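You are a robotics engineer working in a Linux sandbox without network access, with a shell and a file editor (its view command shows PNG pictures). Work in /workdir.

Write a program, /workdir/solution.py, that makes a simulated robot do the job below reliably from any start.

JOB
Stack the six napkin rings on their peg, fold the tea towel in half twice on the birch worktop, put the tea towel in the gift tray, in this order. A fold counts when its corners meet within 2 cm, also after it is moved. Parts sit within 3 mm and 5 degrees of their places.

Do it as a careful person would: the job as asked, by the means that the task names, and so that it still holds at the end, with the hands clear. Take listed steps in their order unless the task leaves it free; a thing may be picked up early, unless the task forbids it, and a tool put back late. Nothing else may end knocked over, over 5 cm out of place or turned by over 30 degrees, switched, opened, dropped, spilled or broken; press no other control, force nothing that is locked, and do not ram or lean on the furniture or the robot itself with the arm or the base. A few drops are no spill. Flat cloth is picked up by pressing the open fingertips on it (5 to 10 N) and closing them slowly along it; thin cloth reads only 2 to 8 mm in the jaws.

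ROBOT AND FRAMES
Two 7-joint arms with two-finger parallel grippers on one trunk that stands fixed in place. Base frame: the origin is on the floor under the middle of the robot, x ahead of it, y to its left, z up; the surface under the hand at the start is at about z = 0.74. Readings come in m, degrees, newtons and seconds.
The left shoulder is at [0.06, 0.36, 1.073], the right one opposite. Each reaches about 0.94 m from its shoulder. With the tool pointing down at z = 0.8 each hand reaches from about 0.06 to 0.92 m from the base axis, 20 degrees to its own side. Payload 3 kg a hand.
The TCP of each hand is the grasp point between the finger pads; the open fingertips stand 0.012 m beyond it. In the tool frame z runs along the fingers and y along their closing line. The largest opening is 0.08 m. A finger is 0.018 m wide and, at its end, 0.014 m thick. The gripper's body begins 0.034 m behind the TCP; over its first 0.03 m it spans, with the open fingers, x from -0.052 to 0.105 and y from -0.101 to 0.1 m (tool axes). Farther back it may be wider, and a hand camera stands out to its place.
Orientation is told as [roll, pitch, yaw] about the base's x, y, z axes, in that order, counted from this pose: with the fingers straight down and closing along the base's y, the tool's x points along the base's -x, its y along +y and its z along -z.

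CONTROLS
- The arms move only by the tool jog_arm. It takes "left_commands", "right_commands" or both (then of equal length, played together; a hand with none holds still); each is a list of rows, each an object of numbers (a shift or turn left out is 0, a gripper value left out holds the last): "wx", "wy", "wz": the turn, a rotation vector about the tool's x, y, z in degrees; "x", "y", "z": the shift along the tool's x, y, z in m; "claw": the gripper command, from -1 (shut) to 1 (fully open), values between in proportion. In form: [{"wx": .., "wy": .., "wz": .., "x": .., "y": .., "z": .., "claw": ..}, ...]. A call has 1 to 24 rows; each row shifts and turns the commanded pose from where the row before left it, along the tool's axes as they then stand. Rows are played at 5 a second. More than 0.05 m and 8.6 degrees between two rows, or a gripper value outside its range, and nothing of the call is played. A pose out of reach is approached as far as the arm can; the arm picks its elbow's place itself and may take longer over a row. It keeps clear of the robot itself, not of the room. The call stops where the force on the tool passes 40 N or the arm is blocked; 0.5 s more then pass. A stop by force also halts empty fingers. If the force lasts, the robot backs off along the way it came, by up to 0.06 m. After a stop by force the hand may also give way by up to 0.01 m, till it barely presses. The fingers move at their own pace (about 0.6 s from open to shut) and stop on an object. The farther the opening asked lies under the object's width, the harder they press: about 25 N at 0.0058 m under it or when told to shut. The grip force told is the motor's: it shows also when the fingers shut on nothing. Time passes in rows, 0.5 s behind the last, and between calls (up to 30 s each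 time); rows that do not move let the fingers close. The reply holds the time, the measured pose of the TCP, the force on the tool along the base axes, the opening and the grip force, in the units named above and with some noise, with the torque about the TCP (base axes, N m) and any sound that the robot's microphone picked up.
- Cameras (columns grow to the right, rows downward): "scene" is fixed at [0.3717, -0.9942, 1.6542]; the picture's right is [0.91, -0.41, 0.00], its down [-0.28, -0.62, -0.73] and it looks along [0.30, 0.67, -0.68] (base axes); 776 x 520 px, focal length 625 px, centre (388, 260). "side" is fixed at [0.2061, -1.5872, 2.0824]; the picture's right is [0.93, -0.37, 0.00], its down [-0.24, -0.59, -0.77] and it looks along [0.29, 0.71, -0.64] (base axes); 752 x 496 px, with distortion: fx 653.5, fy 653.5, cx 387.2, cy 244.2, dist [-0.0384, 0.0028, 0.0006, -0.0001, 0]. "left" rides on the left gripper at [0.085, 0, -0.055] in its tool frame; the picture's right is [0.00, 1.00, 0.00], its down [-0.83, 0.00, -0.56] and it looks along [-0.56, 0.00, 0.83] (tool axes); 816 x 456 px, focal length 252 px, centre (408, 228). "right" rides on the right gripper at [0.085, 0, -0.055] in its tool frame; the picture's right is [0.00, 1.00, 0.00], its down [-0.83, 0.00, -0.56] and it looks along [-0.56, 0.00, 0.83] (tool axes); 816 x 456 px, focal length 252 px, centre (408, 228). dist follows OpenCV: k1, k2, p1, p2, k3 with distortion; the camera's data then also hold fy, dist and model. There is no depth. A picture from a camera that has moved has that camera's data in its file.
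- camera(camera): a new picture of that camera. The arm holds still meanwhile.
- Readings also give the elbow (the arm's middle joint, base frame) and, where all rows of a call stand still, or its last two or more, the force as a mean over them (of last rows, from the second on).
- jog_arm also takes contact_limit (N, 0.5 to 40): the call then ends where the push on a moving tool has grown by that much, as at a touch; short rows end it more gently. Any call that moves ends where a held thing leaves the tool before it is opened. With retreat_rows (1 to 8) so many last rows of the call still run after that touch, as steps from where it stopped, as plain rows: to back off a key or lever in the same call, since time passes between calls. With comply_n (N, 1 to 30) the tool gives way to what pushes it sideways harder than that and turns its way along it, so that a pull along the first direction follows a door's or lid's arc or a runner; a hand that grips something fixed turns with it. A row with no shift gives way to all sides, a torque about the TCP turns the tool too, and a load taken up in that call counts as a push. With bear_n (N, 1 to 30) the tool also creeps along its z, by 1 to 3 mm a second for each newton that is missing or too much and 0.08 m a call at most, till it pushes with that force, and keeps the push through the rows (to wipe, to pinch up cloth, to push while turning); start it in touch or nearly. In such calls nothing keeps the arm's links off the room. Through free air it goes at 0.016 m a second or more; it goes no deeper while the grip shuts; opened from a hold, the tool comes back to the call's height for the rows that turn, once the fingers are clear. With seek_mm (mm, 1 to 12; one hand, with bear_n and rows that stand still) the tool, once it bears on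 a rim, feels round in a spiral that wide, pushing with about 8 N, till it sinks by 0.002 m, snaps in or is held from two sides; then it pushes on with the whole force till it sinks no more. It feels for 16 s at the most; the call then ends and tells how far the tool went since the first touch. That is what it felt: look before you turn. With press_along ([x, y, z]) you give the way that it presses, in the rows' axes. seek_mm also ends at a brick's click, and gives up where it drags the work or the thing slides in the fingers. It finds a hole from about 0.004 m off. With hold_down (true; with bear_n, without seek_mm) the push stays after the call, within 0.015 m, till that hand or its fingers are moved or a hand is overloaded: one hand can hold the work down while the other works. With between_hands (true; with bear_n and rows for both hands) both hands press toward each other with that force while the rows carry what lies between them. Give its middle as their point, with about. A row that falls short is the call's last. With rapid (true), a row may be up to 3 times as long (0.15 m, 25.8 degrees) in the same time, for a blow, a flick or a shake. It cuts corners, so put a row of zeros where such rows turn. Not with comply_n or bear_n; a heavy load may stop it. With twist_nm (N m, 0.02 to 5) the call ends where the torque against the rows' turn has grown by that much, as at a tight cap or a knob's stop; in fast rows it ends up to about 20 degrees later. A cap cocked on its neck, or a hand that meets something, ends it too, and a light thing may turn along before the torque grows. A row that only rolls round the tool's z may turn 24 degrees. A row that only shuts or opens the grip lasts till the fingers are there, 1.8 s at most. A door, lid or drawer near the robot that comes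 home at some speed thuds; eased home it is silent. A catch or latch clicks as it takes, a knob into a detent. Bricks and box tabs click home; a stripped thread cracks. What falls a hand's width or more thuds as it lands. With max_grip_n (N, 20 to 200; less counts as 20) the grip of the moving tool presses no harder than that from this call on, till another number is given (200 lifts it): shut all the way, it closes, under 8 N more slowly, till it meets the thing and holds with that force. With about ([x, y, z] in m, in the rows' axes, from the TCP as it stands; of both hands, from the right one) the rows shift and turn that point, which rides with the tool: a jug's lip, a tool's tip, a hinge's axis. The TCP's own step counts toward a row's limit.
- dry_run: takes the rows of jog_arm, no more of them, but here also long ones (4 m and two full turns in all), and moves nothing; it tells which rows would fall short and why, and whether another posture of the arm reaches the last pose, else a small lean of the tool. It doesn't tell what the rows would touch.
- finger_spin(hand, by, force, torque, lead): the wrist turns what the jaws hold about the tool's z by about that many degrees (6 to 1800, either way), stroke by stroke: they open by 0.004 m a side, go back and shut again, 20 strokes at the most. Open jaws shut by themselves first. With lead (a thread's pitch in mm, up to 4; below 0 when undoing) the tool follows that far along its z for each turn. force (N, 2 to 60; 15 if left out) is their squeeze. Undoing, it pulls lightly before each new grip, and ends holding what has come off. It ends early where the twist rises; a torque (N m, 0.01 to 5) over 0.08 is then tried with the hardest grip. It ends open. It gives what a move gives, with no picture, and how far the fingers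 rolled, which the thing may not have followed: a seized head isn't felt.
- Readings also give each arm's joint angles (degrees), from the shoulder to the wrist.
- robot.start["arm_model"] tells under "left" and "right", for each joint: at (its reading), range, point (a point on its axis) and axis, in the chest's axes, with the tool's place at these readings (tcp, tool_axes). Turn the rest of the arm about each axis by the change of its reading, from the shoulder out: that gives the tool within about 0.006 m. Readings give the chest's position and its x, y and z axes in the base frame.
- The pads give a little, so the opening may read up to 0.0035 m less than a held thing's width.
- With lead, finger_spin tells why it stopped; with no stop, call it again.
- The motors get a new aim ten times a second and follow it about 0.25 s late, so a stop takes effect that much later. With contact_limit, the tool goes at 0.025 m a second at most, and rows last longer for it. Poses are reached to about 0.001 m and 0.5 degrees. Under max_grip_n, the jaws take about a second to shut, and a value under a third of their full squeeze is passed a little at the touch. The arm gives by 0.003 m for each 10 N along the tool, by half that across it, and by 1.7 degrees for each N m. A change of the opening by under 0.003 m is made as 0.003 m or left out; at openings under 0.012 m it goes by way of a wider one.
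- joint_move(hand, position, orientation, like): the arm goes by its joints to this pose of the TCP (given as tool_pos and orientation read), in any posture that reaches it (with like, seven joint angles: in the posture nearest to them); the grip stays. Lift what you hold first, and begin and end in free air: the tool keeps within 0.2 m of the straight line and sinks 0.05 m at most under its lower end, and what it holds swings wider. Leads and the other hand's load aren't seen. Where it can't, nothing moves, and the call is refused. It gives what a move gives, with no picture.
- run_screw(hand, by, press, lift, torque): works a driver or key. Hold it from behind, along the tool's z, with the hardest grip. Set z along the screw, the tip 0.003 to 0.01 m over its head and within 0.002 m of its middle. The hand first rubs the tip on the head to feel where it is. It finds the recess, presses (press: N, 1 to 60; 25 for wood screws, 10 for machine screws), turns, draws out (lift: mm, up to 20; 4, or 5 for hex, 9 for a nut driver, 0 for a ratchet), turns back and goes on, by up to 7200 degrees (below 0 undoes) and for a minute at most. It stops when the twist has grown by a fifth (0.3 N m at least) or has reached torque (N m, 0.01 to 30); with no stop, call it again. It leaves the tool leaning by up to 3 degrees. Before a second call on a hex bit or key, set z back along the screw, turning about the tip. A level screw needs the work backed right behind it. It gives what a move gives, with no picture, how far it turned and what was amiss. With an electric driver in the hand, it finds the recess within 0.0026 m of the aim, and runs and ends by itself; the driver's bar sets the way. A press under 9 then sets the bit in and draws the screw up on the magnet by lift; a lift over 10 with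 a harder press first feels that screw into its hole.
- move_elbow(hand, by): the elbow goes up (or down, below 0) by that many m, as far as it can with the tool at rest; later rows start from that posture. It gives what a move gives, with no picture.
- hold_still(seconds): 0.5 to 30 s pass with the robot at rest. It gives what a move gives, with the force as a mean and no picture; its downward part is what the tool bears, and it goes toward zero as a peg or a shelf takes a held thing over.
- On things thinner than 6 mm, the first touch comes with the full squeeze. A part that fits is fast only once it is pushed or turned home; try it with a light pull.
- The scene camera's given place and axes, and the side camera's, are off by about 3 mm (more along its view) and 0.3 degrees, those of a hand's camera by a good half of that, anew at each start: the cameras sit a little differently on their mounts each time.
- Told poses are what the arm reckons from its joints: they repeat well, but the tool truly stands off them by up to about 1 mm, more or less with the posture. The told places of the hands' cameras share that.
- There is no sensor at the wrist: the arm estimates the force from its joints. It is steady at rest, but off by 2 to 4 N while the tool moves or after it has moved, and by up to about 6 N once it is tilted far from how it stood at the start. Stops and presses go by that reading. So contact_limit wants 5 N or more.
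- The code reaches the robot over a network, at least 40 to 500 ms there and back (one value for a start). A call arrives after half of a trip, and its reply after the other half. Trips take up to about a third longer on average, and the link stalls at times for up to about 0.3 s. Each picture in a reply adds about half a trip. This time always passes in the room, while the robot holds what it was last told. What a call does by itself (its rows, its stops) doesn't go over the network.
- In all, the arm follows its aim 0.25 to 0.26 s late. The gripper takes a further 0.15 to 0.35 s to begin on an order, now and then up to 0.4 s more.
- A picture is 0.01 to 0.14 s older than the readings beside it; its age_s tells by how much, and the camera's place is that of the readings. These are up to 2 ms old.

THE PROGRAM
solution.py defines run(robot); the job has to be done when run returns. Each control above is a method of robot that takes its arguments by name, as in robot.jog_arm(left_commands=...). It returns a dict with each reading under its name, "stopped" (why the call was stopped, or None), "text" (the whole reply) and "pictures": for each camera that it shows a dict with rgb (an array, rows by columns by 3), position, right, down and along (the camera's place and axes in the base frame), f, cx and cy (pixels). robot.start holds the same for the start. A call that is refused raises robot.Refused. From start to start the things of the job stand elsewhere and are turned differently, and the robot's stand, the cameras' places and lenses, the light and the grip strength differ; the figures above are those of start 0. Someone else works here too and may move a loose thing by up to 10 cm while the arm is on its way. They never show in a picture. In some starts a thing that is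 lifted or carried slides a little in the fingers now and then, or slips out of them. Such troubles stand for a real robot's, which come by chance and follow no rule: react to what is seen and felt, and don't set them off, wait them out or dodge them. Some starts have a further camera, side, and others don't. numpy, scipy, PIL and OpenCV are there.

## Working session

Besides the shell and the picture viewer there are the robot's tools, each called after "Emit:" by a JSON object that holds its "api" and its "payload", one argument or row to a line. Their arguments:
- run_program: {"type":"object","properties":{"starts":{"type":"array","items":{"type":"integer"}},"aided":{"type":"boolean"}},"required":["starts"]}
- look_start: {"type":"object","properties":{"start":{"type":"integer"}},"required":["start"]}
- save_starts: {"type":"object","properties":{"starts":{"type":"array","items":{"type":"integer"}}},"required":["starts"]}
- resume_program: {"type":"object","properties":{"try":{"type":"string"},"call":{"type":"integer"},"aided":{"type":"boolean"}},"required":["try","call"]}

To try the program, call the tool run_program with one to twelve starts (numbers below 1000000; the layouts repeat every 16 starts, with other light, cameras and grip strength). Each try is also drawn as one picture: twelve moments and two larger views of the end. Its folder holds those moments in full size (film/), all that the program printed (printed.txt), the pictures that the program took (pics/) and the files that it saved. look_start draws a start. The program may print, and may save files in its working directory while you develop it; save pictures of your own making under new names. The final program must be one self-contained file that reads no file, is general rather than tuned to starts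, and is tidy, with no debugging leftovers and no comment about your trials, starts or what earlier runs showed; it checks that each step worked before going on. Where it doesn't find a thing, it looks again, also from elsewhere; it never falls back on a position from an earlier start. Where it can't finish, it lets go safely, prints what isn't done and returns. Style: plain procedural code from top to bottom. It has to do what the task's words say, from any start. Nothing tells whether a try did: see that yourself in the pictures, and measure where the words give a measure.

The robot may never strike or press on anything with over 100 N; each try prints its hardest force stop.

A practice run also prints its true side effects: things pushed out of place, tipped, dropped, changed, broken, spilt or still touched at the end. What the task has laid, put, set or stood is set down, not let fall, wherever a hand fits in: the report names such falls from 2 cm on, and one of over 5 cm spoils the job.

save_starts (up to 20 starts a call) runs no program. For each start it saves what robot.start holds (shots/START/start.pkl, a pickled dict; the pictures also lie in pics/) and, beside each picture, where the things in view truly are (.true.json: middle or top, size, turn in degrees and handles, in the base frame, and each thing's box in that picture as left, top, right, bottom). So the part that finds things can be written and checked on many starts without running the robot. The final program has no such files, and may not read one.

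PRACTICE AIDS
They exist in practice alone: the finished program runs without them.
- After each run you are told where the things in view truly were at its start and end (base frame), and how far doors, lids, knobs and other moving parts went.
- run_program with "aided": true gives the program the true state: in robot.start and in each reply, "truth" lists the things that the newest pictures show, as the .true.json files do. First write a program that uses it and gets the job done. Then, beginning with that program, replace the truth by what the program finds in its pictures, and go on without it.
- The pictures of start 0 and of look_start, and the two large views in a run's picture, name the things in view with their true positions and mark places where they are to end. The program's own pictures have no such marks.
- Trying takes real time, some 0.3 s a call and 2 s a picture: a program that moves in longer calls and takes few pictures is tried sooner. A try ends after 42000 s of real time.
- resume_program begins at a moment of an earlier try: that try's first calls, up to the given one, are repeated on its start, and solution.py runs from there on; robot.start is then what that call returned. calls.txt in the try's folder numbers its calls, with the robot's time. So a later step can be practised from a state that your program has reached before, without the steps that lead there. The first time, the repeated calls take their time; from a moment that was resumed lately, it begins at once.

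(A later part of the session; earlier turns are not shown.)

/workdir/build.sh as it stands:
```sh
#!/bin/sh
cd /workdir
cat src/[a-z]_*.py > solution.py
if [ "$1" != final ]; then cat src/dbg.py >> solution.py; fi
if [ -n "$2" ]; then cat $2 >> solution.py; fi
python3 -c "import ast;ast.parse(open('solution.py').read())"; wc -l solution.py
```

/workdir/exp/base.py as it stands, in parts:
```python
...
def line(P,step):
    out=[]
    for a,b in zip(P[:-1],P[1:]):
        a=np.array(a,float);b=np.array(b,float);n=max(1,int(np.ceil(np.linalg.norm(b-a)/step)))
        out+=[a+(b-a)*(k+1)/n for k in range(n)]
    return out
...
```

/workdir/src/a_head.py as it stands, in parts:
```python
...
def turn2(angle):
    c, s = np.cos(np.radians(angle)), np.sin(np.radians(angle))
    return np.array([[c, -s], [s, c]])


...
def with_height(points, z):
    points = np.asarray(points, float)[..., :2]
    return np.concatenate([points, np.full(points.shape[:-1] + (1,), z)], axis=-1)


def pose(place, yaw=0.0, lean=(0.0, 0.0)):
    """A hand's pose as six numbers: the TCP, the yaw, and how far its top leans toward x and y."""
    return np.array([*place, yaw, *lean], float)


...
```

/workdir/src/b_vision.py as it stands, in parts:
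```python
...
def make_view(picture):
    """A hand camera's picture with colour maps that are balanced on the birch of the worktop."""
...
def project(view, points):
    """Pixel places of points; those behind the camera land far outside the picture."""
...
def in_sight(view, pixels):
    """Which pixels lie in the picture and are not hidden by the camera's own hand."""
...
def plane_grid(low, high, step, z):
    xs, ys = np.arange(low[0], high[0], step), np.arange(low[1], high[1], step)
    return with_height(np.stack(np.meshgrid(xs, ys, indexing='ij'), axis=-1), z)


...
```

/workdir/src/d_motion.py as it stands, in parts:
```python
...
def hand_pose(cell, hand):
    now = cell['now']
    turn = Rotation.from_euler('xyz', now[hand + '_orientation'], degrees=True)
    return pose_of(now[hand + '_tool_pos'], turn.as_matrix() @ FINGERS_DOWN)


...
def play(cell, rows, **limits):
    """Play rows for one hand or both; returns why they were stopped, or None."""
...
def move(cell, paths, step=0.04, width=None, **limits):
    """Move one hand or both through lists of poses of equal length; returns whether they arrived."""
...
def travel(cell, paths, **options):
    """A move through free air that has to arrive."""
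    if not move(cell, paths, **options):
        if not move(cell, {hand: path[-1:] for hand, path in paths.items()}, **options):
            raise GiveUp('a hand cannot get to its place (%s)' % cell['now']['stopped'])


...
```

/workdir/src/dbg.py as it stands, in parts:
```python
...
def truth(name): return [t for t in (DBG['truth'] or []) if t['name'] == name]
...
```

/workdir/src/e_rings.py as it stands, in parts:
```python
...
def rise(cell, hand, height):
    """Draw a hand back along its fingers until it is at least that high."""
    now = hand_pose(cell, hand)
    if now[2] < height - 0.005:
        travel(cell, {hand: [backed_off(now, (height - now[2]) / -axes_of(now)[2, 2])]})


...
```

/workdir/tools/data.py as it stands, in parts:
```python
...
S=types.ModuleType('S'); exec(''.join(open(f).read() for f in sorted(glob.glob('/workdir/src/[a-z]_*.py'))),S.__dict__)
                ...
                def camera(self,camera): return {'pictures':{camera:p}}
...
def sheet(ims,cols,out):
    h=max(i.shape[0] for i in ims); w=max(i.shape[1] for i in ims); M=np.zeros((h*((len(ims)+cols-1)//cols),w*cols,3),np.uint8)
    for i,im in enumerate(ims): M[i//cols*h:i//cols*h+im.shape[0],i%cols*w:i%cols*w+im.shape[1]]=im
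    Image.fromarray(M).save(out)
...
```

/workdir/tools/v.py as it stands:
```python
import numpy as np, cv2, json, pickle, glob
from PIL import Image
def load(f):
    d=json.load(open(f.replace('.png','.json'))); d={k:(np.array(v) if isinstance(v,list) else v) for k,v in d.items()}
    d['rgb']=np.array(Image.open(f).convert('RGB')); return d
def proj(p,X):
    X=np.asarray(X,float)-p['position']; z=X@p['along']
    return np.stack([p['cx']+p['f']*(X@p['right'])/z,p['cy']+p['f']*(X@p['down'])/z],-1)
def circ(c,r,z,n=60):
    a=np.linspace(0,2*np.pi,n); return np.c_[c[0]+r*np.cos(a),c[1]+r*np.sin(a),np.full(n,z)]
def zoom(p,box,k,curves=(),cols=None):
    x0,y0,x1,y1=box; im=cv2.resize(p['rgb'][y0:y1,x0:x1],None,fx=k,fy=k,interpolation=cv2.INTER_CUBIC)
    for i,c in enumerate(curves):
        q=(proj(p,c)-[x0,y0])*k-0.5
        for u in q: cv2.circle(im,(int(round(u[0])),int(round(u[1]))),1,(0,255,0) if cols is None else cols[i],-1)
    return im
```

```bash
cd /workdir && cat tools/data.py tools/t_ring.py tools/t6.py; ls runs tools exp
```

```text
import sys,pickle,glob,json; sys.path.insert(0,'tools'); sys.path.insert(0,'.')
import numpy as np, cv2, v as V
from PIL import Image
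import importlib.util,types
S=types.ModuleType('S'); exec(''.join(open(f).read() for f in sorted(glob.glob('/workdir/src/[a-z]_*.py'))),S.__dict__)
np.set_printoptions(suppress=True,precision=4,linewidth=200)
def views(run):
    """list of (call number, hand, view, truth, reading)"""
    L=pickle.load(open(f'runs/{run}/log.pkl','rb')); files=[f for f in sorted(glob.glob(f'runs/{run}/pics/*.png'),key=lambda f:int(f.split('/')[-1].split('_')[0])) if not f.split('/')[-1].startswith('000')]
    cams=[l for l in L if l[1]=='camera']; files=files[len(files)-len(cams):]
    out=[]; last=None; mount={'left':[],'right':[]}; k=0
    for n,name,kw,r in L:
        if 'left_tool_pos' in r: last=r
        if name=='camera':
            f=files[k]; k+=1; h=kw['camera']
            if h not in mount: continue
            p=V.load(f); p['file']=f
            class R:
                def camera(self,camera): return {'pictures':{camera:p}}
            out.append((n,h,S.look({'robot':R(),'now':last,'mount':mount},h),r.get('truth'),last))
    return out
def sheet(ims,cols,out):
    h=max(i.shape[0] for i in ims); w=max(i.shape[1] for i in ims); M=np.zeros((h*((len(ims)+cols-1)//cols),w*cols,3),np.uint8)
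    for i,im in enumerate(ims): M[i//cols*h:i//cols*h+im.shape[0],i%cols*w:i%cols*w+im.shape[1]]=im
    Image.fromarray(M).save(out)
def draw(view,c,a,circ,size=380,span=.07,txt=''):
    o,d=S.outline(view,c,a,circ); px=S.project(view,c+o); m=px.mean(0); k=size/(span*view['f']/((c-view['position'])@view['along']))
    M=np.array([[k,0,size/2-k*m[0]],[0,k,size/2-k*m[1]]])
    im=cv2.warpAffine(view['rgb'],M,(size,size),flags=cv2.INTER_CUBIC)
    for u in px: cv2.circle(im,tuple(int(round(x)) for x in M@[*u,1]),1,(0,255,0),-1)
    cv2.putText(im,txt,(4,14),0,.45,(0,0,255),1)
    return im
import sys,time; sys.path.insert(0,'tools')
exec(open('src/a_head.py').read()); exec(open('src/b_vision.py').read())
import v as V, json
from PIL import Image
def draw(view,c,a,circ,k=4,half=45):
    o,d=outline(view,c,a,circ); px=project(view,c+o); m=px.mean(0)
    M=np.array([[k,0,half*k-k*m[0]],[0,k,half*k-k*m[1]]])
    im=cv2.warpAffine(view['rgb'],M,(2*half*k,2*half*k),flags=cv2.INTER_CUBIC)
    for u in px: cv2.circle(im,tuple(int(round(x)) for x in M@[*u,1]),1,(0,255,0),-1)
    return im
def sheet(ims,cols,out):
    h,w=ims[0].shape[:2]; M=np.zeros((h*((len(ims)+cols-1)//cols),w*cols,3),np.uint8)
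    for i,im in enumerate(ims): M[i//cols*h:i//cols*h+h,i%cols*w:i%cols*w+w]=im
    Image.fromarray(M).save(out)
if __name__=='__main__':
  ims=[];pims=[]
  for s in range(32):
    p=V.load(f'shots/{s}/pics/000_left.png'); p['opening']=.08; th=json.load(open(f'shots/{s}/pics/000_left.true.json'))['things']
    t0=time.time(); view=make_view(p); R=find_rings(view,(.25,.05),(.8,.65)); t1=time.time()
    T=[t for t in th if t['name']=='napkin ring']; out=[]
    for c,a,q in R:
        t=min(T,key=lambda t:np.linalg.norm(c-t['centre'])); e=(c-t['centre'])*1000
        out.append(f"({e[0]:.0f},{e[1]:.0f},{e[2]:.0f} {angle_between(a,UP):.0f}/{t['tilt']} q{q:.2f})")
        if s<8: ims.append(draw(view,c,a,RING,3,32))
    P=[fit_peg([view],f,UP,0,.003) for f in find_peg(view,(.3,.1),(.8,.6))]; t2=time.time()
    pt=[t for t in th if t['name']=='wooden peg']
    print(s,len(R),'/',len(T),' '.join(out),f'{t1-t0:.1f}s')
    if pt: print('    peg',[(np.round((f+a*.0695-pt[0]['centre'])*1000).astype(int).tolist(),round(angle_between(a,UP),1),round(q,2)) for f,a,q in P[:3]],pt[0]['tilt'],f'{t2-t1:.1f}s')
    if P and s<16: pims.append(draw(view,*P[0][:2],PEG,3,60))
  sheet(ims,8,'view/a.png'); sheet(pims,4,'view/b.png')
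from data import *
ims=[]
W=views('016_start1')
for n,h,view,T,r in W:
    if n in (87,103):
        t=max([t for t in T if t['name']=='napkin ring'],key=lambda t:t['centre'][2]); a=np.array([-np.sin(np.radians(t['tilt'])),0,np.cos(np.radians(t['tilt']))])
        c,a1,q=S.fit_body([view],S.RING,S.ring_edge,t['centre'],a,(.005,)*3,.01,.002); ims.append(draw(view,c,a1,S.RING,500,txt='true'))
        c,a1,q=S.fit_body([view],S.RING,S.ring_edge,t['centre'],a,(.005,)*3,15,.002); ims.append(draw(view,c,a1,S.RING,500,txt='fit %.0f'%S.angle_between(a1,S.UP)))
    if n in (3,5):
        for t in T:
            if t['name']=='napkin ring' and t['tilt']==0 and n==3:
                c,a1,q=S.fit_body([view],S.RING,S.ring_edge,t['centre'],S.UP,(.005,.005,.001),.01,.002); ims.append(draw(view,c,a1,S.RING,500,txt='true'))
sheet(ims,3,'view/a.png')
exp:
base.py
e1.py
e10.py
e11.py
e12.py
e13.py
e2.py
e3.py
e4.py
e5.py
e6.py
e7.py
e8.py
e9.py

runs:
002_start0
003_start10
004_start10
005_start10
006_start10
007_start10
008_start10
009_start10
010_start10
011_start10
012_start10
013_start10
015_start1
015_start2
016_start1
016_start10
016_start3
016_start7

tools:
col.py
data.py
mont.py
summ.py
t2.py
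t3.py
t4.py
t5.py
t6.py
t_ring.py
v.py
```

```bash
cd /workdir && cat exp/base.py; for i in 5 9 12 13; do echo "--- e$i"; cat exp/e$i.py; done; cat tools/v.py
```

```text
import numpy as np, cv2, time, pickle
from scipy.spatial.transform import Rotation as Rot
R0=np.diag([-1.,1.,-1.])
S={}
def ori(roll=0,pitch=0,yaw=0):
    return Rot.from_euler('xyz',[roll,pitch,yaw],degrees=True).as_matrix()@R0
def note(r):
    S['r']=r
    if r.get('truth'): S['truth']=r['truth']
    return r
def pose(h):
    r=S['r']; return np.array(r[h+'_tool_pos'],float), ori(*r[h+'_orientation'])
def rows_to(p,R,p1,R1,step=0.04,ang=7.0,n=None,claw=None):
    rv=Rot.from_matrix(R.T@R1).as_rotvec(degrees=True)
    if n is None: n=max(1,int(np.ceil(max(np.linalg.norm(p1-p)/step,np.linalg.norm(rv)/ang))))
    rows=[];Rk=R
    dR=Rot.from_rotvec(rv/n,degrees=True).as_matrix()
    for k in range(n):
        d=Rk.T@((p1-p)/n)
        row=dict(x=d[0],y=d[1],z=d[2],wx=rv[0]/n,wy=rv[1]/n,wz=rv[2]/n)
        if claw is not None: row['claw']=claw
        rows.append({a:float(b) for a,b in row.items()}); Rk=Rk@dR
    return rows
def jog(robot,h,rows,**kw):
    for i in range(0,len(rows),24):
        r=note(robot.jog_arm(**{h+'_commands':rows[i:i+24]},**kw))
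        if r['stopped']: print('  stopped',h,r['stopped']); break
    return r
def go(robot,h,p1,R1=None,step=0.04,ang=7.0,claw=None,**kw):
    p,R=pose(h)
    if R1 is None: R1=R
    r=jog(robot,h,rows_to(p,R,np.array(p1,float),R1,step,ang,claw=claw),**kw)
    return r
def show(tag,h):
    r=S['r'];print(tag,r['t'],r[h+'_tool_pos'],r[h+'_orientation'],'F',r[h+'_force'],'w',r[h+'_width'],r[h+'_grip_force'],r['stopped'])
def things(name):
    return [t for t in S['truth'] if t['name']==name]
def snap(robot,c):
    r=robot.camera(camera=c)
    if r.get('truth'): S['truth']=r['truth']
    return r['pictures'][c]
def towel():
    t=things('tea towel')
    if not t: return None
    return np.array(t[0]['own_corners'])
def tw(robot,tag=''):
    snap(robot,'scene'); t=things('tea towel'); print('TOWEL',tag,t)
def cl(w): return w/0.04-1
def go2(robot,pl,Rl,pr,Rr,step=0.03,ang=7.0,**kw):
    a,A=pose('left'); b,B=pose('right')
    Rl=A if Rl is None else Rl; Rr=B if Rr is None else Rr
    n=max(len(rows_to(a,A,np.array(pl),Rl,step,ang)),len(rows_to(b,B,np.array(pr),Rr,step,ang)))
    L=rows_to(a,A,np.array(pl),Rl,n=n);Rw=rows_to(b,B,np.array(pr),Rr,n=n)
    for i in range(0,n,24):
        r=note(robot.jog_arm(left_commands=L[i:i+24],right_commands=Rw[i:i+24],**kw))
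        if r['stopped']: print('  stopped',r['stopped']); break
def path2(robot,PL,PR,**kw):
    out={}
    for h,P in (('left',PL),('right',PR)):
        if P is None: continue
        p,R=pose(h); rows=[]
        for q,Q in P:
            Q=R if Q is None else Q
            rows+=rows_to(p,R,np.array(q),Q,n=1); p,R=np.array(q),Q
        out[h+'_commands']=rows
    n=len(rows)
    for i in range(0,n,24):
        r=note(robot.jog_arm(**{k:v[i:i+24] for k,v in out.items()},**kw))
        if r['stopped']: print('  stopped',r['stopped']); break
def pinch(robot,h,xy,R,w=0.05,f=7,n=10):
    go(robot,h,[xy[0],xy[1],0.80],R,claw=cl(w))
    go(robot,h,[xy[0],xy[1],0.76],R,step=0.02)
    show('pre',h)
    jog(robot,h,[{}]*5,bear_n=f); show('bear',h)
    jog(robot,h,[dict(claw=float(c)) for c in np.linspace(cl(w),-1,n+1)[1:]]+[{}]*2,bear_n=f); show('pinched',h)
def order(C):
    # near-right, far-right, far-left, near-left
    m=C.mean(0); a=np.arctan2(C[:,1]-m[1],C[:,0]-m[0]); return C[np.argsort(a)]
def tw(robot,tag=''):
    snap(robot,'scene'); t=things('tea towel')
    if not t: print('TOWEL',tag,None); return
    t=t[0]; C=np.array(t['own_corners']); D=[round(1000*np.linalg.norm(C[i]-C[j])) for i,j in ((0,1),(2,3),(0,3),(1,2),(0,2),(1,3))]
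    print('TOWEL',tag,t['own_corners'],'top',t['top_z'],'open',t.get('lies_open'),'d',D,{k:v for k,v in t.items() if k not in('own_corners','top_z','lies_open','name','centre','corners')})
    return C
def rz(a):
    a=np.radians(a); return np.array([[np.cos(a),-np.sin(a)],[np.sin(a),np.cos(a)]])
def both(robot,rows,**kw):
    r=note(robot.jog_arm(left_commands=rows,right_commands=rows,**kw))
    if r['stopped']: print('  stopped',r['stopped'])
def frame(C):
    u=(C[2]+C[3]-C[0]-C[1])[:2]; yaw=np.degrees(np.arctan2(u[1],u[0]))-90
    return C.mean(0)[:2],yaw,rz(yaw)
def line(P,step):
    out=[]
    for a,b in zip(P[:-1],P[1:]):
        a=np.array(a,float);b=np.array(b,float);n=max(1,int(np.ceil(np.linalg.norm(b-a)/step)))
        out+=[a+(b-a)*(k+1)/n for k in range(n)]
    return out
def pair(mid,half,a):
    d=rz(a)@[0,half]; return np.array([*(mid[:2]+d),mid[2]]),np.array([*(mid[:2]-d),mid[2]])
def carry(robot,P,half,yl,yr,step=0.012,lean=0,**kw):
    # P: list of (x,y,z,angle/300)
    p=line([[q[0],q[1],q[2],q[3]/300] for q in P],step)
    PL=[];PR=[]
    for q in p:
        a=q[3]*300; l,r=pair(q[:3],half,a); PL.append((l,ori(0,0,a+yl))); PR.append((r,ori(0,0,a+yr)))
    path2(robot,PL,PR,**kw)
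def pinch2(robot,mid,half,a,yl,yr,w=0.04,f=7):
    l,r=pair(np.array([*mid,0.86]),half,a)
    go2(robot,l,ori(0,0,a+yl),r,ori(0,0,a+yr),step=0.04)
    both(robot,[dict(claw=cl(w))])
    l[2]=r[2]=0.758
    go2(robot,l,ori(0,0,a+yl),r,ori(0,0,a+yr)); show('pre','left'); show('pre','right')
    both(robot,[{}]*6,bear_n=f)
    both(robot,[dict(claw=float(cl(c))) for c in np.arange(w-0.006,0.011,-0.006)]+[dict(claw=-1),{}],bear_n=f); show('p','left'); show('p','right')
--- e5
def run(robot):
    note(robot.start)
    C=order(tw(robot,'s')); m,yaw,Q=frame(C)
    w=0.04
    gl=C[2][:2]+Q@[-0.028,-0.025]; gr=C[1][:2]+Q@[-0.014,0.025]
    Rl=ori(0,0,yaw+90);Rr=ori(0,0,yaw+90)
    go(robot,'left',[*gl,0.95],Rl,claw=cl(w)); go(robot,'right',[*gr,0.9],Rr,claw=cl(w))
    go2(robot,[*gl,0.757],Rl,[*gr,0.757],Rr)
    both(robot,[{}]*6,bear_n=7); show('bear','left'); show('bear','right'); snap(robot,'left'); snap(robot,'right')
    both(robot,[dict(claw=float(c)) for c in np.linspace(cl(w),-1,11)[1:]]+[{}]*2,bear_n=7); show('p','left'); show('p','right')
    snap(robot,'left'); snap(robot,'right'); C=order(tw(robot,'pinched'))
    tl=C[3][:2]+Q@[0.015,-0.025]; tr=C[0][:2]+Q@[0.015,0.025]
    def arc(a,b,t): 
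        return [*(a+(b-a)*(1-np.cos(t))/2), 0.757+0.008*t/np.pi+0.12*np.sin(t)]
    T=np.linspace(0,np.pi,33)[1:]
    path2(robot,[(arc(gl,tl,t),None) for t in T[:16]],[(arc(gr,tr,t),None) for t in T[:16]]); show('mid','left'); show('mid','right'); tw(robot,'mid')
    path2(robot,[(arc(gl,tl,t),None) for t in T[16:]],[(arc(gr,tr,t),None) for t in T[16:]]); tw(robot,'end'); snap(robot,'left'); snap(robot,'right')
    both(robot,[dict(claw=float(c)) for c in np.linspace(-1,cl(0.04),6)[1:]]+[{}]*2); snap(robot,'left'); snap(robot,'right')
    go2(robot,[*tl,0.9],None,[*tr,0.9],None); tw(robot,'released'); snap(robot,'left'); snap(robot,'right')
--- e9
def run(robot):
    note(robot.start)
    C=tw(robot,'s'); c=C.mean(0)
    m=np.array([c[0],c[1]-0.113]); half=0.088; a=0
    pinch2(robot,m,half,a,-90,90,w=0.045); snap(robot,'left'); snap(robot,'right'); tw(robot,'pinched')
    x,y=m
    carry(robot,[(x,y,0.754,a),(x,y,0.935,a)],half,-90,90,step=0.02); tw(robot,'hang')
    carry(robot,[(x,y,0.935,a),(0.50,0.12,0.935,80)],half,-90,90,step=0.015); tw(robot,'hang'); show('l','left');show('l','right'); print(S['r']['text'])
    carry(robot,[(0.50,0.12,0.935,80),(0.507,0.08,0.905,80),(0.535,-0.11,0.77,80)],half,-90,90); show('l','left');show('l','right')
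    tw(robot,'laid')
    both(robot,[dict(claw=cl(0.02)),{}])
    carry(robot,[(0.535,-0.11,0.77,80),(0.54,-0.14,0.77,80),(0.54,-0.1,0.9,80)],half,-90,90,step=0.02)
    C=tw(robot,'released')
    go(robot,'left',[0.4,0.25,0.95],ori(0,0,0)); go(robot,'right',[0.58,-0.06,0.92],ori(0,0,0))
    tw(robot,'r'); snap(robot,'left'); snap(robot,'right')
--- e12
def run(robot):
    note(robot.start)
    tw(robot,'s')
    go(robot,'left',[0.4,0.3,1.0],ori(0,0,-45))
    A=-60; d=rz(A)@[1,0]; g=np.array([0.572,-0.091])-0.026*d; w=0.06; h='right'
    go(robot,h,[*g,0.85],ori(0,0,A+90),claw=cl(w)); go(robot,h,[*g,0.762]); snap(robot,h)
    jog(robot,h,[{}]*6,bear_n=7); show('bear',h)
    jog(robot,h,[dict(claw=float(cl(c))) for c in np.arange(w-0.006,0.015,-0.006)]+[dict(claw=-1),{}],bear_n=7); show('p',h); snap(robot,h); tw(robot,'pinched')
    B=-96; dt=rz(B)@[1,0]; T=np.array([0.5,-0.344])
    def mv(P,step):
        p=line([[q[0],q[1],q[2],q[3]/300] for q in P],step)
        path2(robot,None,[(q[:3],ori(0,0,q[3]*300+90)) for q in p])
    P=[(*g,0.756,A),(*g,0.83,A),(*(T-0.12*dt),0.83,B),(*(T-0.03*dt),0.83,B),(*(T+0.075*dt),0.775,B)]
    mv(P[:2],0.01); tw(robot,'lift'); snap(robot,h)
    mv(P[1:3],0.01); tw(robot,'wall'); snap(robot,h)
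    mv(P[2:],0.01); tw(robot,'in'); snap(robot,h)
    jog(robot,h,[dict(claw=cl(0.03)),{}]); 
    go(robot,h,[*(T+0.085*dt),0.785],step=0.005); go(robot,h,[*(T+0.085*dt),0.86],step=0.02); go(robot,h,[*(T+[0.06,0]),0.92]); tw(robot,'done'); snap(robot,h)
--- e13
def run(robot):
    note(robot.start)
    go(robot,'left',[0.42,0.33,1.0],ori()); snap(robot,'left')
    p,R=pose('left')
    for x,y in ((.29,.27),(.29,.39),(.32,.36)):
      for pitch in (-15,0,10,20):
        out=[]
        for z in (.94,.85,.77):
            q=np.array([x,y,z])+np.tan(np.radians(pitch))*(z-.77)*np.array([1,0,0])
            r=robot.dry_run(left_commands=rows_to(p,R,q,ori(0,pitch,0),n=1))
            out.append(r['text'][:150])
        print(x,y,pitch,out)
    print({k:v for k,v in r.items()})
    for q,pitch in (([.35,.36,.94],0),([.31,.38,.90],0),([.29,.39,.82],0),([.29,.27,.82],0),([.45,.3,.95],0)):
        r=go(robot,'left',q,ori(0,pitch,0)); show('at','left'); print(r['left_elbow'],r['left_joint angles'])
        snap(robot,'left')
import numpy as np, cv2, json, pickle, glob
from PIL import Image
def load(f):
    d=json.load(open(f.replace('.png','.json'))); d={k:(np.array(v) if isinstance(v,list) else v) for k,v in d.items()}
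    d['rgb']=np.array(Image.open(f).convert('RGB')); return d
def proj(p,X):
    X=np.asarray(X,float)-p['position']; z=X@p['along']
    return np.stack([p['cx']+p['f']*(X@p['right'])/z,p['cy']+p['f']*(X@p['down'])/z],-1)
def circ(c,r,z,n=60):
    a=np.linspace(0,2*np.pi,n); return np.c_[c[0]+r*np.cos(a),c[1]+r*np.sin(a),np.full(n,z)]
def zoom(p,box,k,curves=(),cols=None):
    x0,y0,x1,y1=box; im=cv2.resize(p['rgb'][y0:y1,x0:x1],None,fx=k,fy=k,interpolation=cv2.INTER_CUBIC)
    for i,c in enumerate(curves):
        q=(proj(p,c)-[x0,y0])*k-0.5
        for u in q: cv2.circle(im,(int(round(u[0])),int(round(u[1]))),1,(0,255,0) if cols is None else cols[i],-1)
    return im
```

View /workdir/start0/pics/000_scene.png

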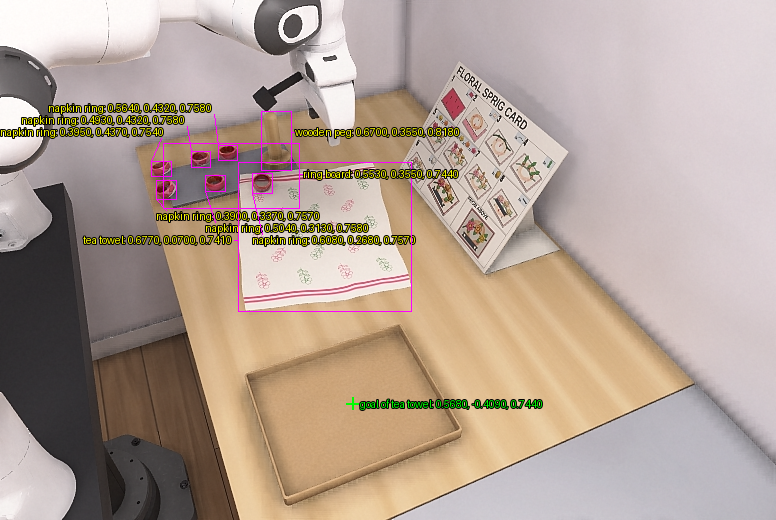

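```bash
cd /workdir && ls runs/016_start3 runs/016_start3/film; cat shots/3/pics/000_scene.true.json | head -c 3500
```

```text
runs/016_start3:
calls.txt
dbg.txt
film
film.png
log.pkl
pics
printed.txt
solution.py

runs/016_start3/film:
00_0s.png
01_14s.png
02_25s.png
03_37s.png
04_51s.png
05_64s.png
06_70s.png
07_84s.png
08_97s.png
09_110s.png
10_126s.png
11_133s.png
{"time_s": 0.0, "things": [{"name": "napkin ring", "centre": [0.427, 0.313, 0.758], "size": [0.046, 0.046, 0.018], "yaw": 89.0, "tilt": 0, "foot_top_z": [0.749, 0.767], "box": [302, 175, 317, 187]}, {"name": "napkin ring", "centre": [0.413, 0.426, 0.758], "size": [0.046, 0.046, 0.018], "yaw": -155.0, "tilt": 1, "foot_top_z": [0.749, 0.767], "box": [305, 159, 319, 170]}, {"name": "napkin ring", "centre": [0.504, 0.313, 0.758], "size": [0.046, 0.046, 0.018], "yaw": -130.0, "tilt": 0, "foot_top_z": [0.749, 0.767], "box": [326, 176, 341, 187]}, {"name": "napkin ring", "centre": [0.504, 0.397, 0.758], "size": [0.046, 0.046, 0.018], "yaw": -60.0, "tilt": 0, "foot_top_z": [0.749, 0.767], "box": [330, 163, 344, 175]}, {"name": "napkin ring", "centre": [0.576, 0.329, 0.759], "size": [0.046, 0.046, 0.018], "yaw": 26.0, "tilt": 3, "foot_top_z": [0.748, 0.77], "box": [349, 174, 363, 185]}, {"name": "napkin ring", "centre": [0.621, 0.438, 0.757], "size": [0.046, 0.046, 0.018], "yaw": -83.0, "tilt": 23, "foot_top_z": [0.739, 0.775]}, {"name": "tea towel", "centre": [0.707, 0.111, 0.742], "corners": [[0.501, -0.08, 0.741], [0.832, -0.143, 0.741], [0.919, 0.31, 0.741], [0.589, 0.371, 0.75]], "top_z": 0.751, "own_corners": [[0.919, 0.31, 0.741], [0.589, 0.371, 0.75], [0.501, -0.08, 0.741], [0.832, -0.143, 0.741]], "lies_open": 1.0, "box": [309, 180, 462, 283]}, {"name": "birch worktop", "top": [0.748, -0.01, 0.74], "size":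 [1.18, 0.78], "yaw": -90.0}, {"name": "gift tray", "top": [0.612, -0.445, 0.744], "size": [0.242, 0.292], "yaw": -95.0}, {"name": "wooden peg", "centre": [0.636, 0.339, 0.82], "size": [0.076, 0.076, 0.139], "yaw": -84.0, "tilt": 1, "foot_top_z": [0.75, 0.89], "box": [363, 140, 386, 187]}, {"name": "ring board", "centre": [0.553, 0.355, 0.744], "size": [0.16, 0.32, 0.009], "yaw": -90.0, "tilt": 0, "foot_top_z": [0.74, 0.749], "box": [297, 166, 400, 193]}]}
```

```bash
cd /workdir && cat > tools/lay.py <<'E'
import json,numpy as np,glob,cv2
from PIL import Image
ims=[]
for s in range(16):
    th={}
    for f in sorted(glob.glob(f'shots/{s}/pics/000_*.true.json')):
        for t in json.load(open(f))['things']: th[(t['name'],tuple(t.get('centre',t.get('top'))))]=t
    T=list(th.values()); tw=[t for t in T if t['name']=='tea towel'][0]; C=np.array(tw['corners'])[:,:2].astype(np.float32)
    d=lambda p: cv2.pointPolygonTest((C*1000).reshape(-1,1,2),(p[0]*1000,p[1]*1000),True)
    peg=[t for t in T if t['name']=='wooden peg'][0]
    R=[t for t in T if t['name']=='napkin ring']
    print(s,'peg in by %.0f tilt %s'%(d(peg['centre']),peg['tilt']),'rings',[(round(d(r['centre'])),r['tilt']) for r in R if d(r['centre'])>-35],'top',tw['top_z'])
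    im=np.full((420,300,3),255,np.uint8); P=lambda p:(int((p[0]-.2)*330),int((.7-p[1])*330))
    def rect(t,col):
        c=np.array(t.get('centre',t.get('top'))[:2]); a=np.radians(t['yaw']); Q=np.array([[np.cos(a),-np.sin(a)],[np.sin(a),np.cos(a)]])
        cv2.polylines(im,[np.array([P(c+Q@(np.array(t['size'][:2])*k/2)) for k in ([1,1],[1,-1],[-1,-1],[-1,1])])],True,col)
    for t in T:
        if t['name'] in('birch worktop','gift tray','ring board'): rect(t,(120,80,0))
    wt=[t for t in T if t['name']=='birch worktop'][0]['top']
    cv2.line(im,P((wt[0]+.197,wt[1]-.21)),P((wt[0]+.197,wt[1]+.21)),(0,160,0),2)
    cv2.polylines(im,[np.array([P(c) for c in C])],True,(0,0,255))
    cv2.circle(im,P(peg['centre']),int(.038*330),(0,0,0))
    for r in R: cv2.circle(im,P(r['centre']),int(.023*330),(255,0,0))
    cv2.putText(im,str(s),(4,14),0,.5,(0,0,0)); ims.append(im)
M=np.vstack([np.hstack(ims[i:i+6]+[ims[0]*0]*(6-len(ims[i:i+6]))) for i in (0,6,12)]); Image.fromarray(M).save('view/a.png')
E
python3 tools/lay.py
```

```text
0 peg in by -43 tilt 0 rings [(53, 20)] top 0.753
1 peg in by -43 tilt 0 rings [(-15, 20)] top 0.769
2 peg in by -27 tilt 1 rings [(54, 16), (-11, 24), (62, 15)] top 0.754
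3 peg in by 23 tilt 1 rings [(-5, 3)] top 0.751
4 peg in by -20 tilt 1 rings [(-32, 0), (36, 14)] top 0.753
5 peg in by -72 tilt 0 rings [(18, 19)] top 0.755
6 peg in by -29 tilt 0 rings [(69, 18)] top 0.752
7 peg in by 16 tilt 0 rings [(-26, 0), (80, 20)] top 0.753
8 peg in by -5 tilt 1 rings [(31, 21)] top 0.752
9 peg in by -45 tilt 0 rings [(-26, 0), (7, 16)] top 0.751
10 peg in by -54 tilt 0 rings [(-17, 15)] top 0.753
11 peg in by 5 tilt 2 rings [(39, 19)] top 0.752Traceback (most recent call last):
  File "/workdir/tools/lay.py", line 10, in <module>
    peg=[t for t in T if t['name']=='wooden peg'][0]
        ~~~~~~~~~~~~~~~~~~~~~~~~~~~~~~~~~~~~~~~~~^^^
IndexError: list index out of range
```

View /workdir/view/a.png

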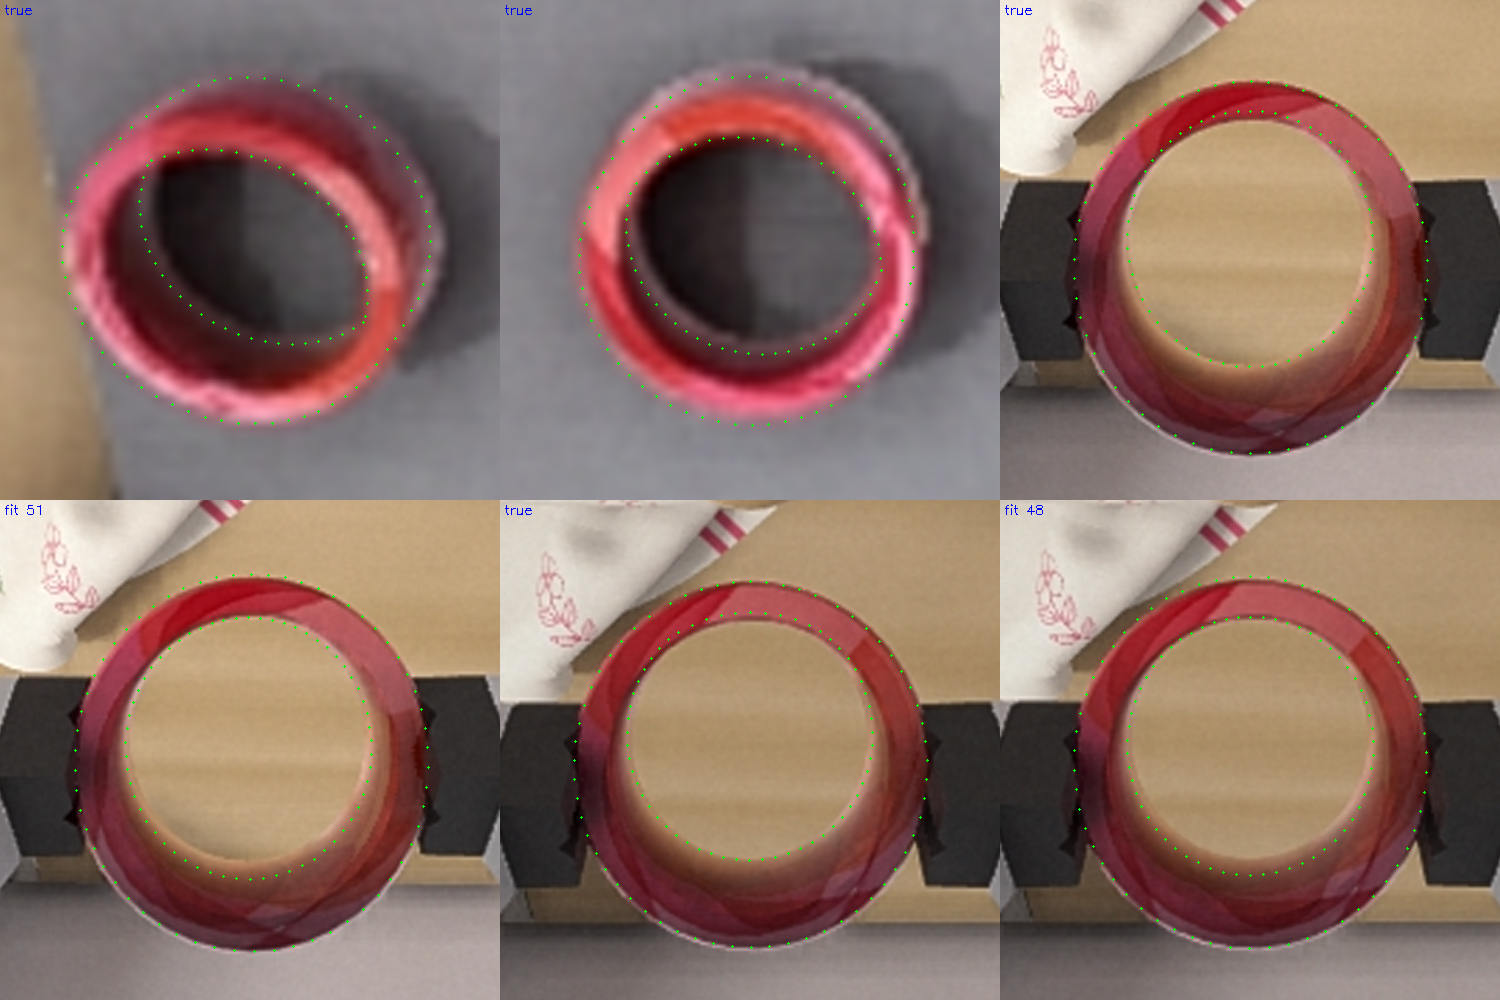

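```bash
cd /workdir && sed -i "s#for f in sorted(glob.glob(f'shots/{s}/pics/000_\*.true.json')):#for f in sorted(glob.glob(f'shots/{s}/pics/000_*.true.json')+glob.glob(f'shots/{s+16}/pics/000_*.true.json')):#; s#peg=\[t for t in T if t\['name'\]=='wooden peg'\]\[0\]#peg=([t for t in T if t['name']=='wooden peg']+[{'centre':[.3,.6],'tilt':-1}])[0]#" tools/lay.py && python3 tools/lay.py | tail -4
```

```text
12 peg in by -11 tilt 1 rings [] top 0.752
13 peg in by -46 tilt 0 rings [(-10, 2), (54, 18)] top 0.751
14 peg in by -61 tilt 0 rings [(-9, 3)] top 0.752
15 peg in by -12 tilt 1 rings [(-5, 3), (70, 17)] top 0.752
```

View /workdir/view/a.png

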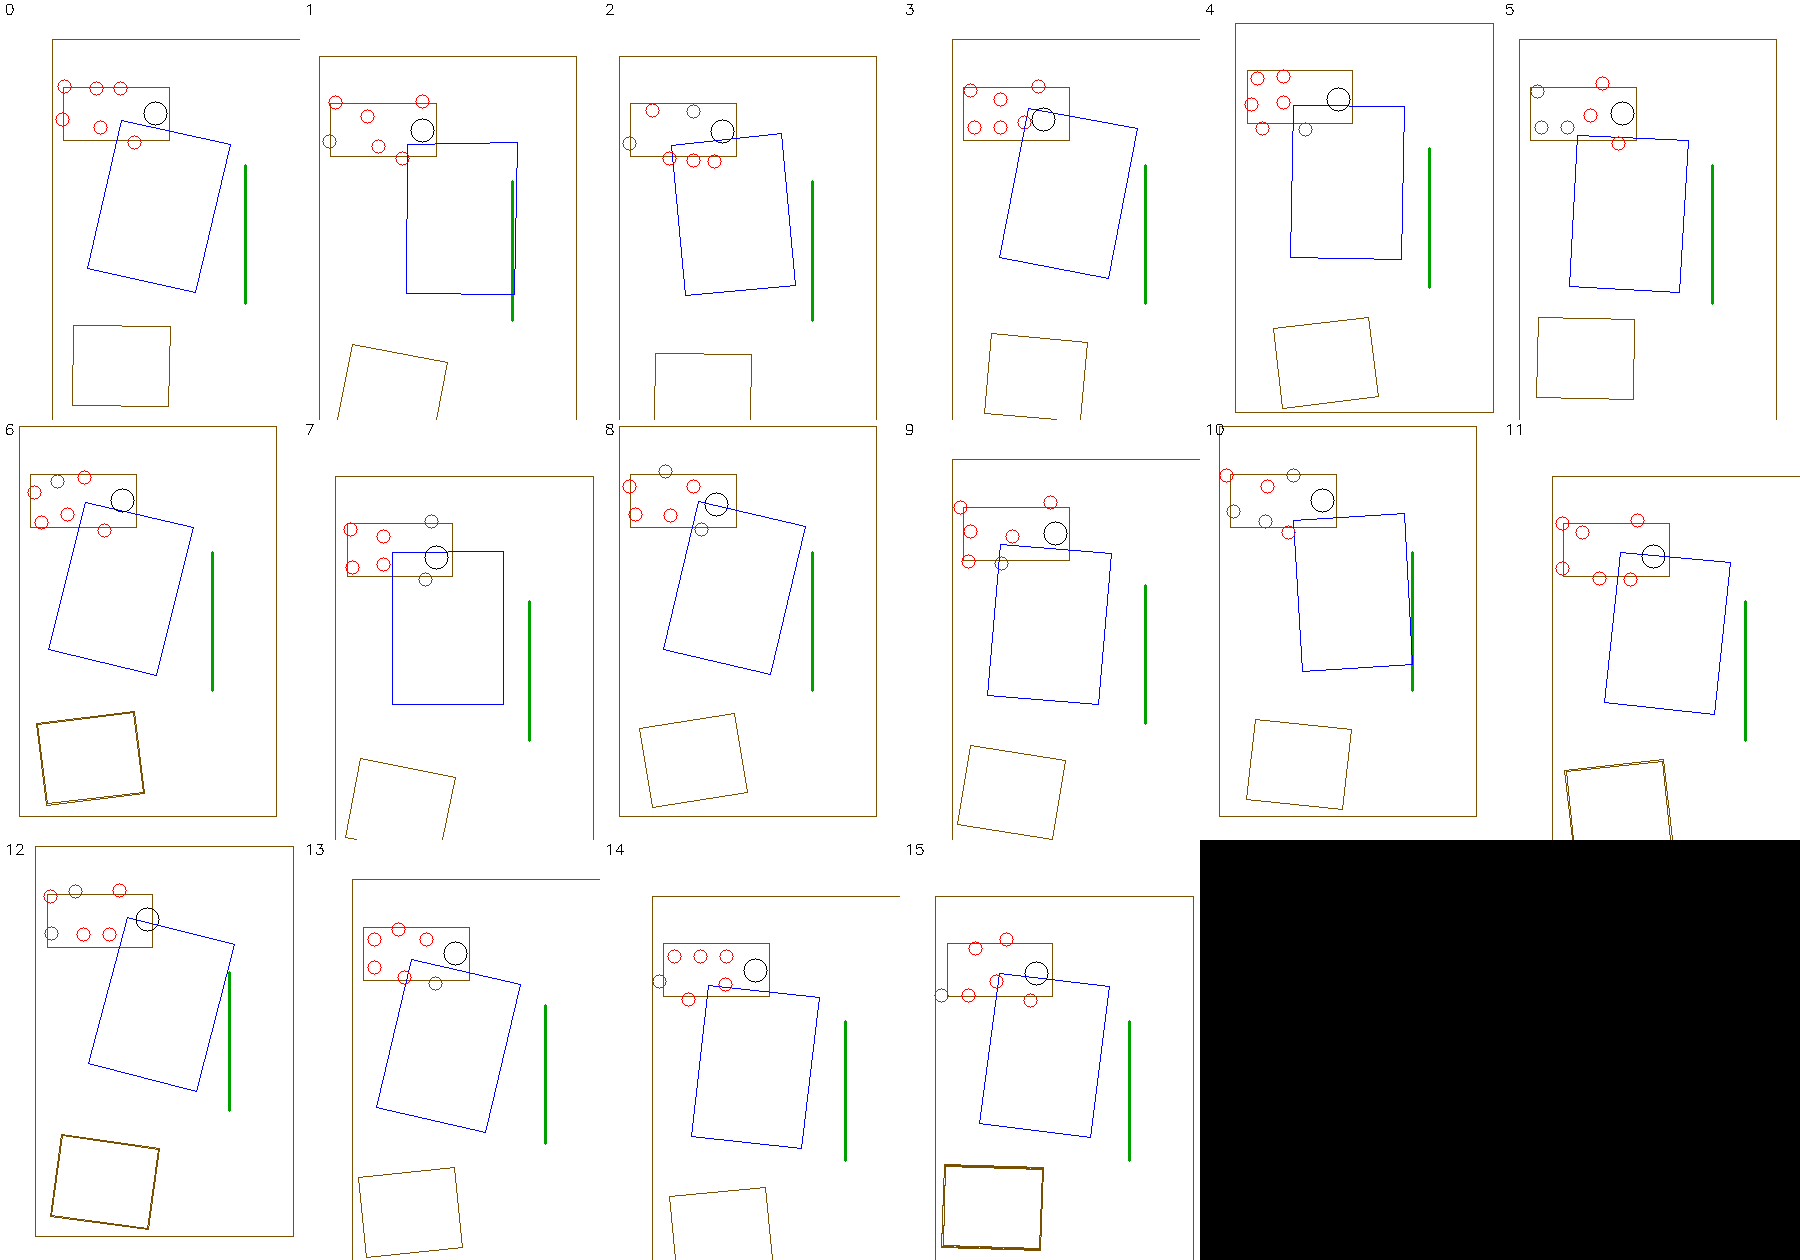

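```bash
cd /workdir && cat > exp/h.py <<'E'

# ---- experiment helpers on top of the real sources
def new_cell(robot):
    return {'robot': robot, 'now': robot.start, 'mount': {'left': [], 'right': []}, 'edges': None, 'peg': None, 'stacked': 0, 'rings': []}
def snap(cell, cam='scene'): cell['robot'].camera(camera=cam)
def tw(cell, tag='', cam='scene'):
    snap(cell, cam); t = truth('tea towel')
    if not t: print('TOWEL', tag, None); return
    t = t[0]; C = np.array(t['own_corners']); D = [round(1000*np.linalg.norm(C[i]-C[j])) for i, j in ((0,1),(2,3),(0,3),(1,2),(0,2),(1,3))]
    print('TOWEL', tag, np.round(C*1000).astype(int).tolist(), 'top', t['top_z'], 'open', t.get('lies_open'), 'd', D, 'peg', [(p['centre'], p['tilt']) for p in truth('wooden peg')])
    return C
def frame(C):
    m = C.mean(0); C = C[np.argsort(np.arctan2(C[:,1]-m[1], C[:,0]-m[0]))]
    u = (C[2]+C[3]-C[0]-C[1])[:2]; yaw = np.degrees(np.arctan2(u[1], u[0]))-90
    return m[:2], yaw
def show(cell, tag):
    r = cell['now']; print(tag, 't%.0f' % r['t'], *[(h[0], np.round(hand_pose(cell, h), 3).tolist(), r[h+'_force'], r[h+'_width'], r[h+'_elbow']) for h in ('left', 'right')], r['stopped'])
def go(exp):
    global _run
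    _run = lambda robot: exp(new_cell(robot))
E
cat > exp/x1.py <<'E'
def exp(cell):
    C = tw(cell, 's'); m, yaw = frame(C); Q = turn2(yaw)
    g = m + Q @ [0, -.19]
    travel(cell, {'right': [pose(with_height(g, .85), yaw + 90)]}, width=.08)
    travel(cell, {'right': [pose(with_height(g, .758), yaw + 90)]})
    play(cell, {'right': [{}]*5}, bear_n=6); show(cell, 'bear')
    for k in range(3):
        p = hand_pose(cell, 'right'); p[:2] += Q @ [0, -.03]
        move(cell, {'right': [p]}, step=.006, bear_n=6); tw(cell, k)
    rise(cell, 'right', .9)
go(exp)
E
cat exp/h.py exp/x1.py > /tmp/x.py; ./build.sh dbg /tmp/x.py; tail -3 runs/016_start3/calls.txt
```

```text
775 solution.py
101 132.2 s jog_arm
102 133.2 s jog_arm
103 133.2 s camera
```

Emit:
{"api": "resume_program", "payload": {
  "try": "016_start3",
  "call": 103,
  "aided": true
}}

```text
start 3: the program ran to its end; ended at 146 s after 11 calls; force stops 0; side effects: none; picture: runs/017_start3/film.png
truly, at the start (base frame, m): napkin ring middle [0.427, 0.313, 0.758], turned 89.0 degrees; napkin ring middle [0.413, 0.426, 0.758], turned -155.0 degrees; napkin ring middle [0.504, 0.313, 0.758], turned -130.0 degrees; napkin ring middle [0.504, 0.397, 0.758], turned -60.0 degrees; napkin ring middle [0.576, 0.329, 0.759], turned 26.0 degrees; napkin ring middle [0.621, 0.438, 0.757], turned -83.0 degrees; tea towel middle [0.707, 0.111, 0.742], its own corners [[0.919, 0.31, 0.741], [0.589, 0.371, 0.75], [0.501, -0.08, 0.741], [0.832, -0.143, 0.741]], 100% lying open; birch worktop top [0.748, -0.01, 0.74], turned -90.0 degrees; gift tray top [0.612, -0.445, 0.744], turned -95.0 degrees; wooden peg middle [0.636, 0.339, 0.82], turned -84.0 degrees; ring board middle [0.553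, 0.355, 0.744], turned -90.0 degrees
truly, at the end (base frame, m): napkin ring middle [0.634, 0.292, 0.847], turned 32.0 degrees; napkin ring middle [0.633, 0.292, 0.865], turned 135.0 degrees; napkin ring middle [0.634, 0.292, 0.811], turned -150.0 degrees; napkin ring middle [0.633, 0.292, 0.829], turned -131.0 degrees; napkin ring middle [0.633, 0.293, 0.775], turned 15.0 degrees; napkin ring middle [0.632, 0.293, 0.793], turned 3.0 degrees; tea towel middle [0.69, 0.057, 0.741], its own corners [[0.9, 0.234, 0.741], [0.593, 0.328, 0.75], [0.49, -0.104, 0.741], [0.803, -0.203, 0.741]], 94% lying open; birch worktop top [0.748, -0.01, 0.74], turned -90.0 degrees; gift tray top [0.612, -0.445, 0.744], turned -95.0 degrees; wooden peg middle [0.633, 0.292, 0.82], turned -94.0 degrees; ring board middle [0.553, 0.355, 0.744], turned -90.0 degrees; gift tray middle [0.612, -0.445, 0.752], turned -95.0 degrees; card leaflet middle [1.042, -0.01, 0.873], turned -90.0 degrees
TOWEL s [[919, 310, 741], [589, 371, 750], [501, -80, 741], [832, -143, 741]] top 0.751 open 1.0 d [336, 337, 461, 460, 572, 569] peg [([0.635, 0.339, 0.82], 1)]
bear t139 ('l', [0.59, 0.34, 0.952, -0.4, -0.099, 0.101], [-0.8, 0.2, 0.9], 0.0794, [0.1761, 0.3499, 1.3779]) ('r', [0.675, -0.072, 0.754, 79.3, -0.019, -0.098], [-2.3, -2.5, 6.2], 0.08, [0.3239, -0.231, 1.217]) None
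TOWEL 0 [[900, 287, 741], [591, 369, 750], [505, -76, 741], [826, -162, 741]] top 0.753 open 0.96 d [320, 332, 455, 453, 536, 581] peg [([0.633, 0.335, 0.82], 0)]
TOWEL 1 [[893, 262, 741], [592, 356, 750], [504, -88, 741], [820, -182, 741]] top 0.754 open 0.94 d [315, 330, 450, 453, 523, 584] peg [([0.633, 0.32, 0.82], 0)]
TOWEL 2 [[891, 230, 741], [593, 328, 750], [499, -115, 741], [814, -213, 741]] top 0.751 open 0.93 d [314, 330, 450, 453, 522, 584] peg [([0.633, 0.292, 0.82], 0)]
```

```bash
cd /workdir; ls runs/009_start10/pics runs/012_start10/pics runs/013_start10/pics | grep -v json | grep -v scene | tr '\n' ' '; cat > tools/top.py <<'E'
from data import *
import sys
def ortho(f,low=(.2,-.65),high=(1.0,.65),step=.002):
    p=V.load(f); v=S.make_view(p); v['opening']=.08
    g=S.plane_grid(low,high,step,S.TOP+.002); px=S.project(v,g); seen=S.in_sight(v,px)
    im=cv2.remap(p['rgb'],px[...,0].astype(np.float32),px[...,1].astype(np.float32),cv2.INTER_LINEAR); im[~seen]//=2
    return np.ascontiguousarray(im[::-1,::-1])
if __name__=='__main__': sheet([ortho(f) for f in sys.argv[1:]],3,'view/a.png')
E
python3 tools/top.py shots/{0,1,2,3,10,12}/pics/000_right.png
```

```text
runs/009_start10/pics: 021_right.png 033_left.png 034_right.png 046_left.png 047_right.png 052_left.png 053_right.png  runs/012_start10/pics: 055_right.png 071_left.png 072_right.png 079_left.png 080_right.png  runs/013_start10/pics: 084_right.png 089_right.png 093_right.png 097_right.png 100_right.png 103_right.png 109_right.png 
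```

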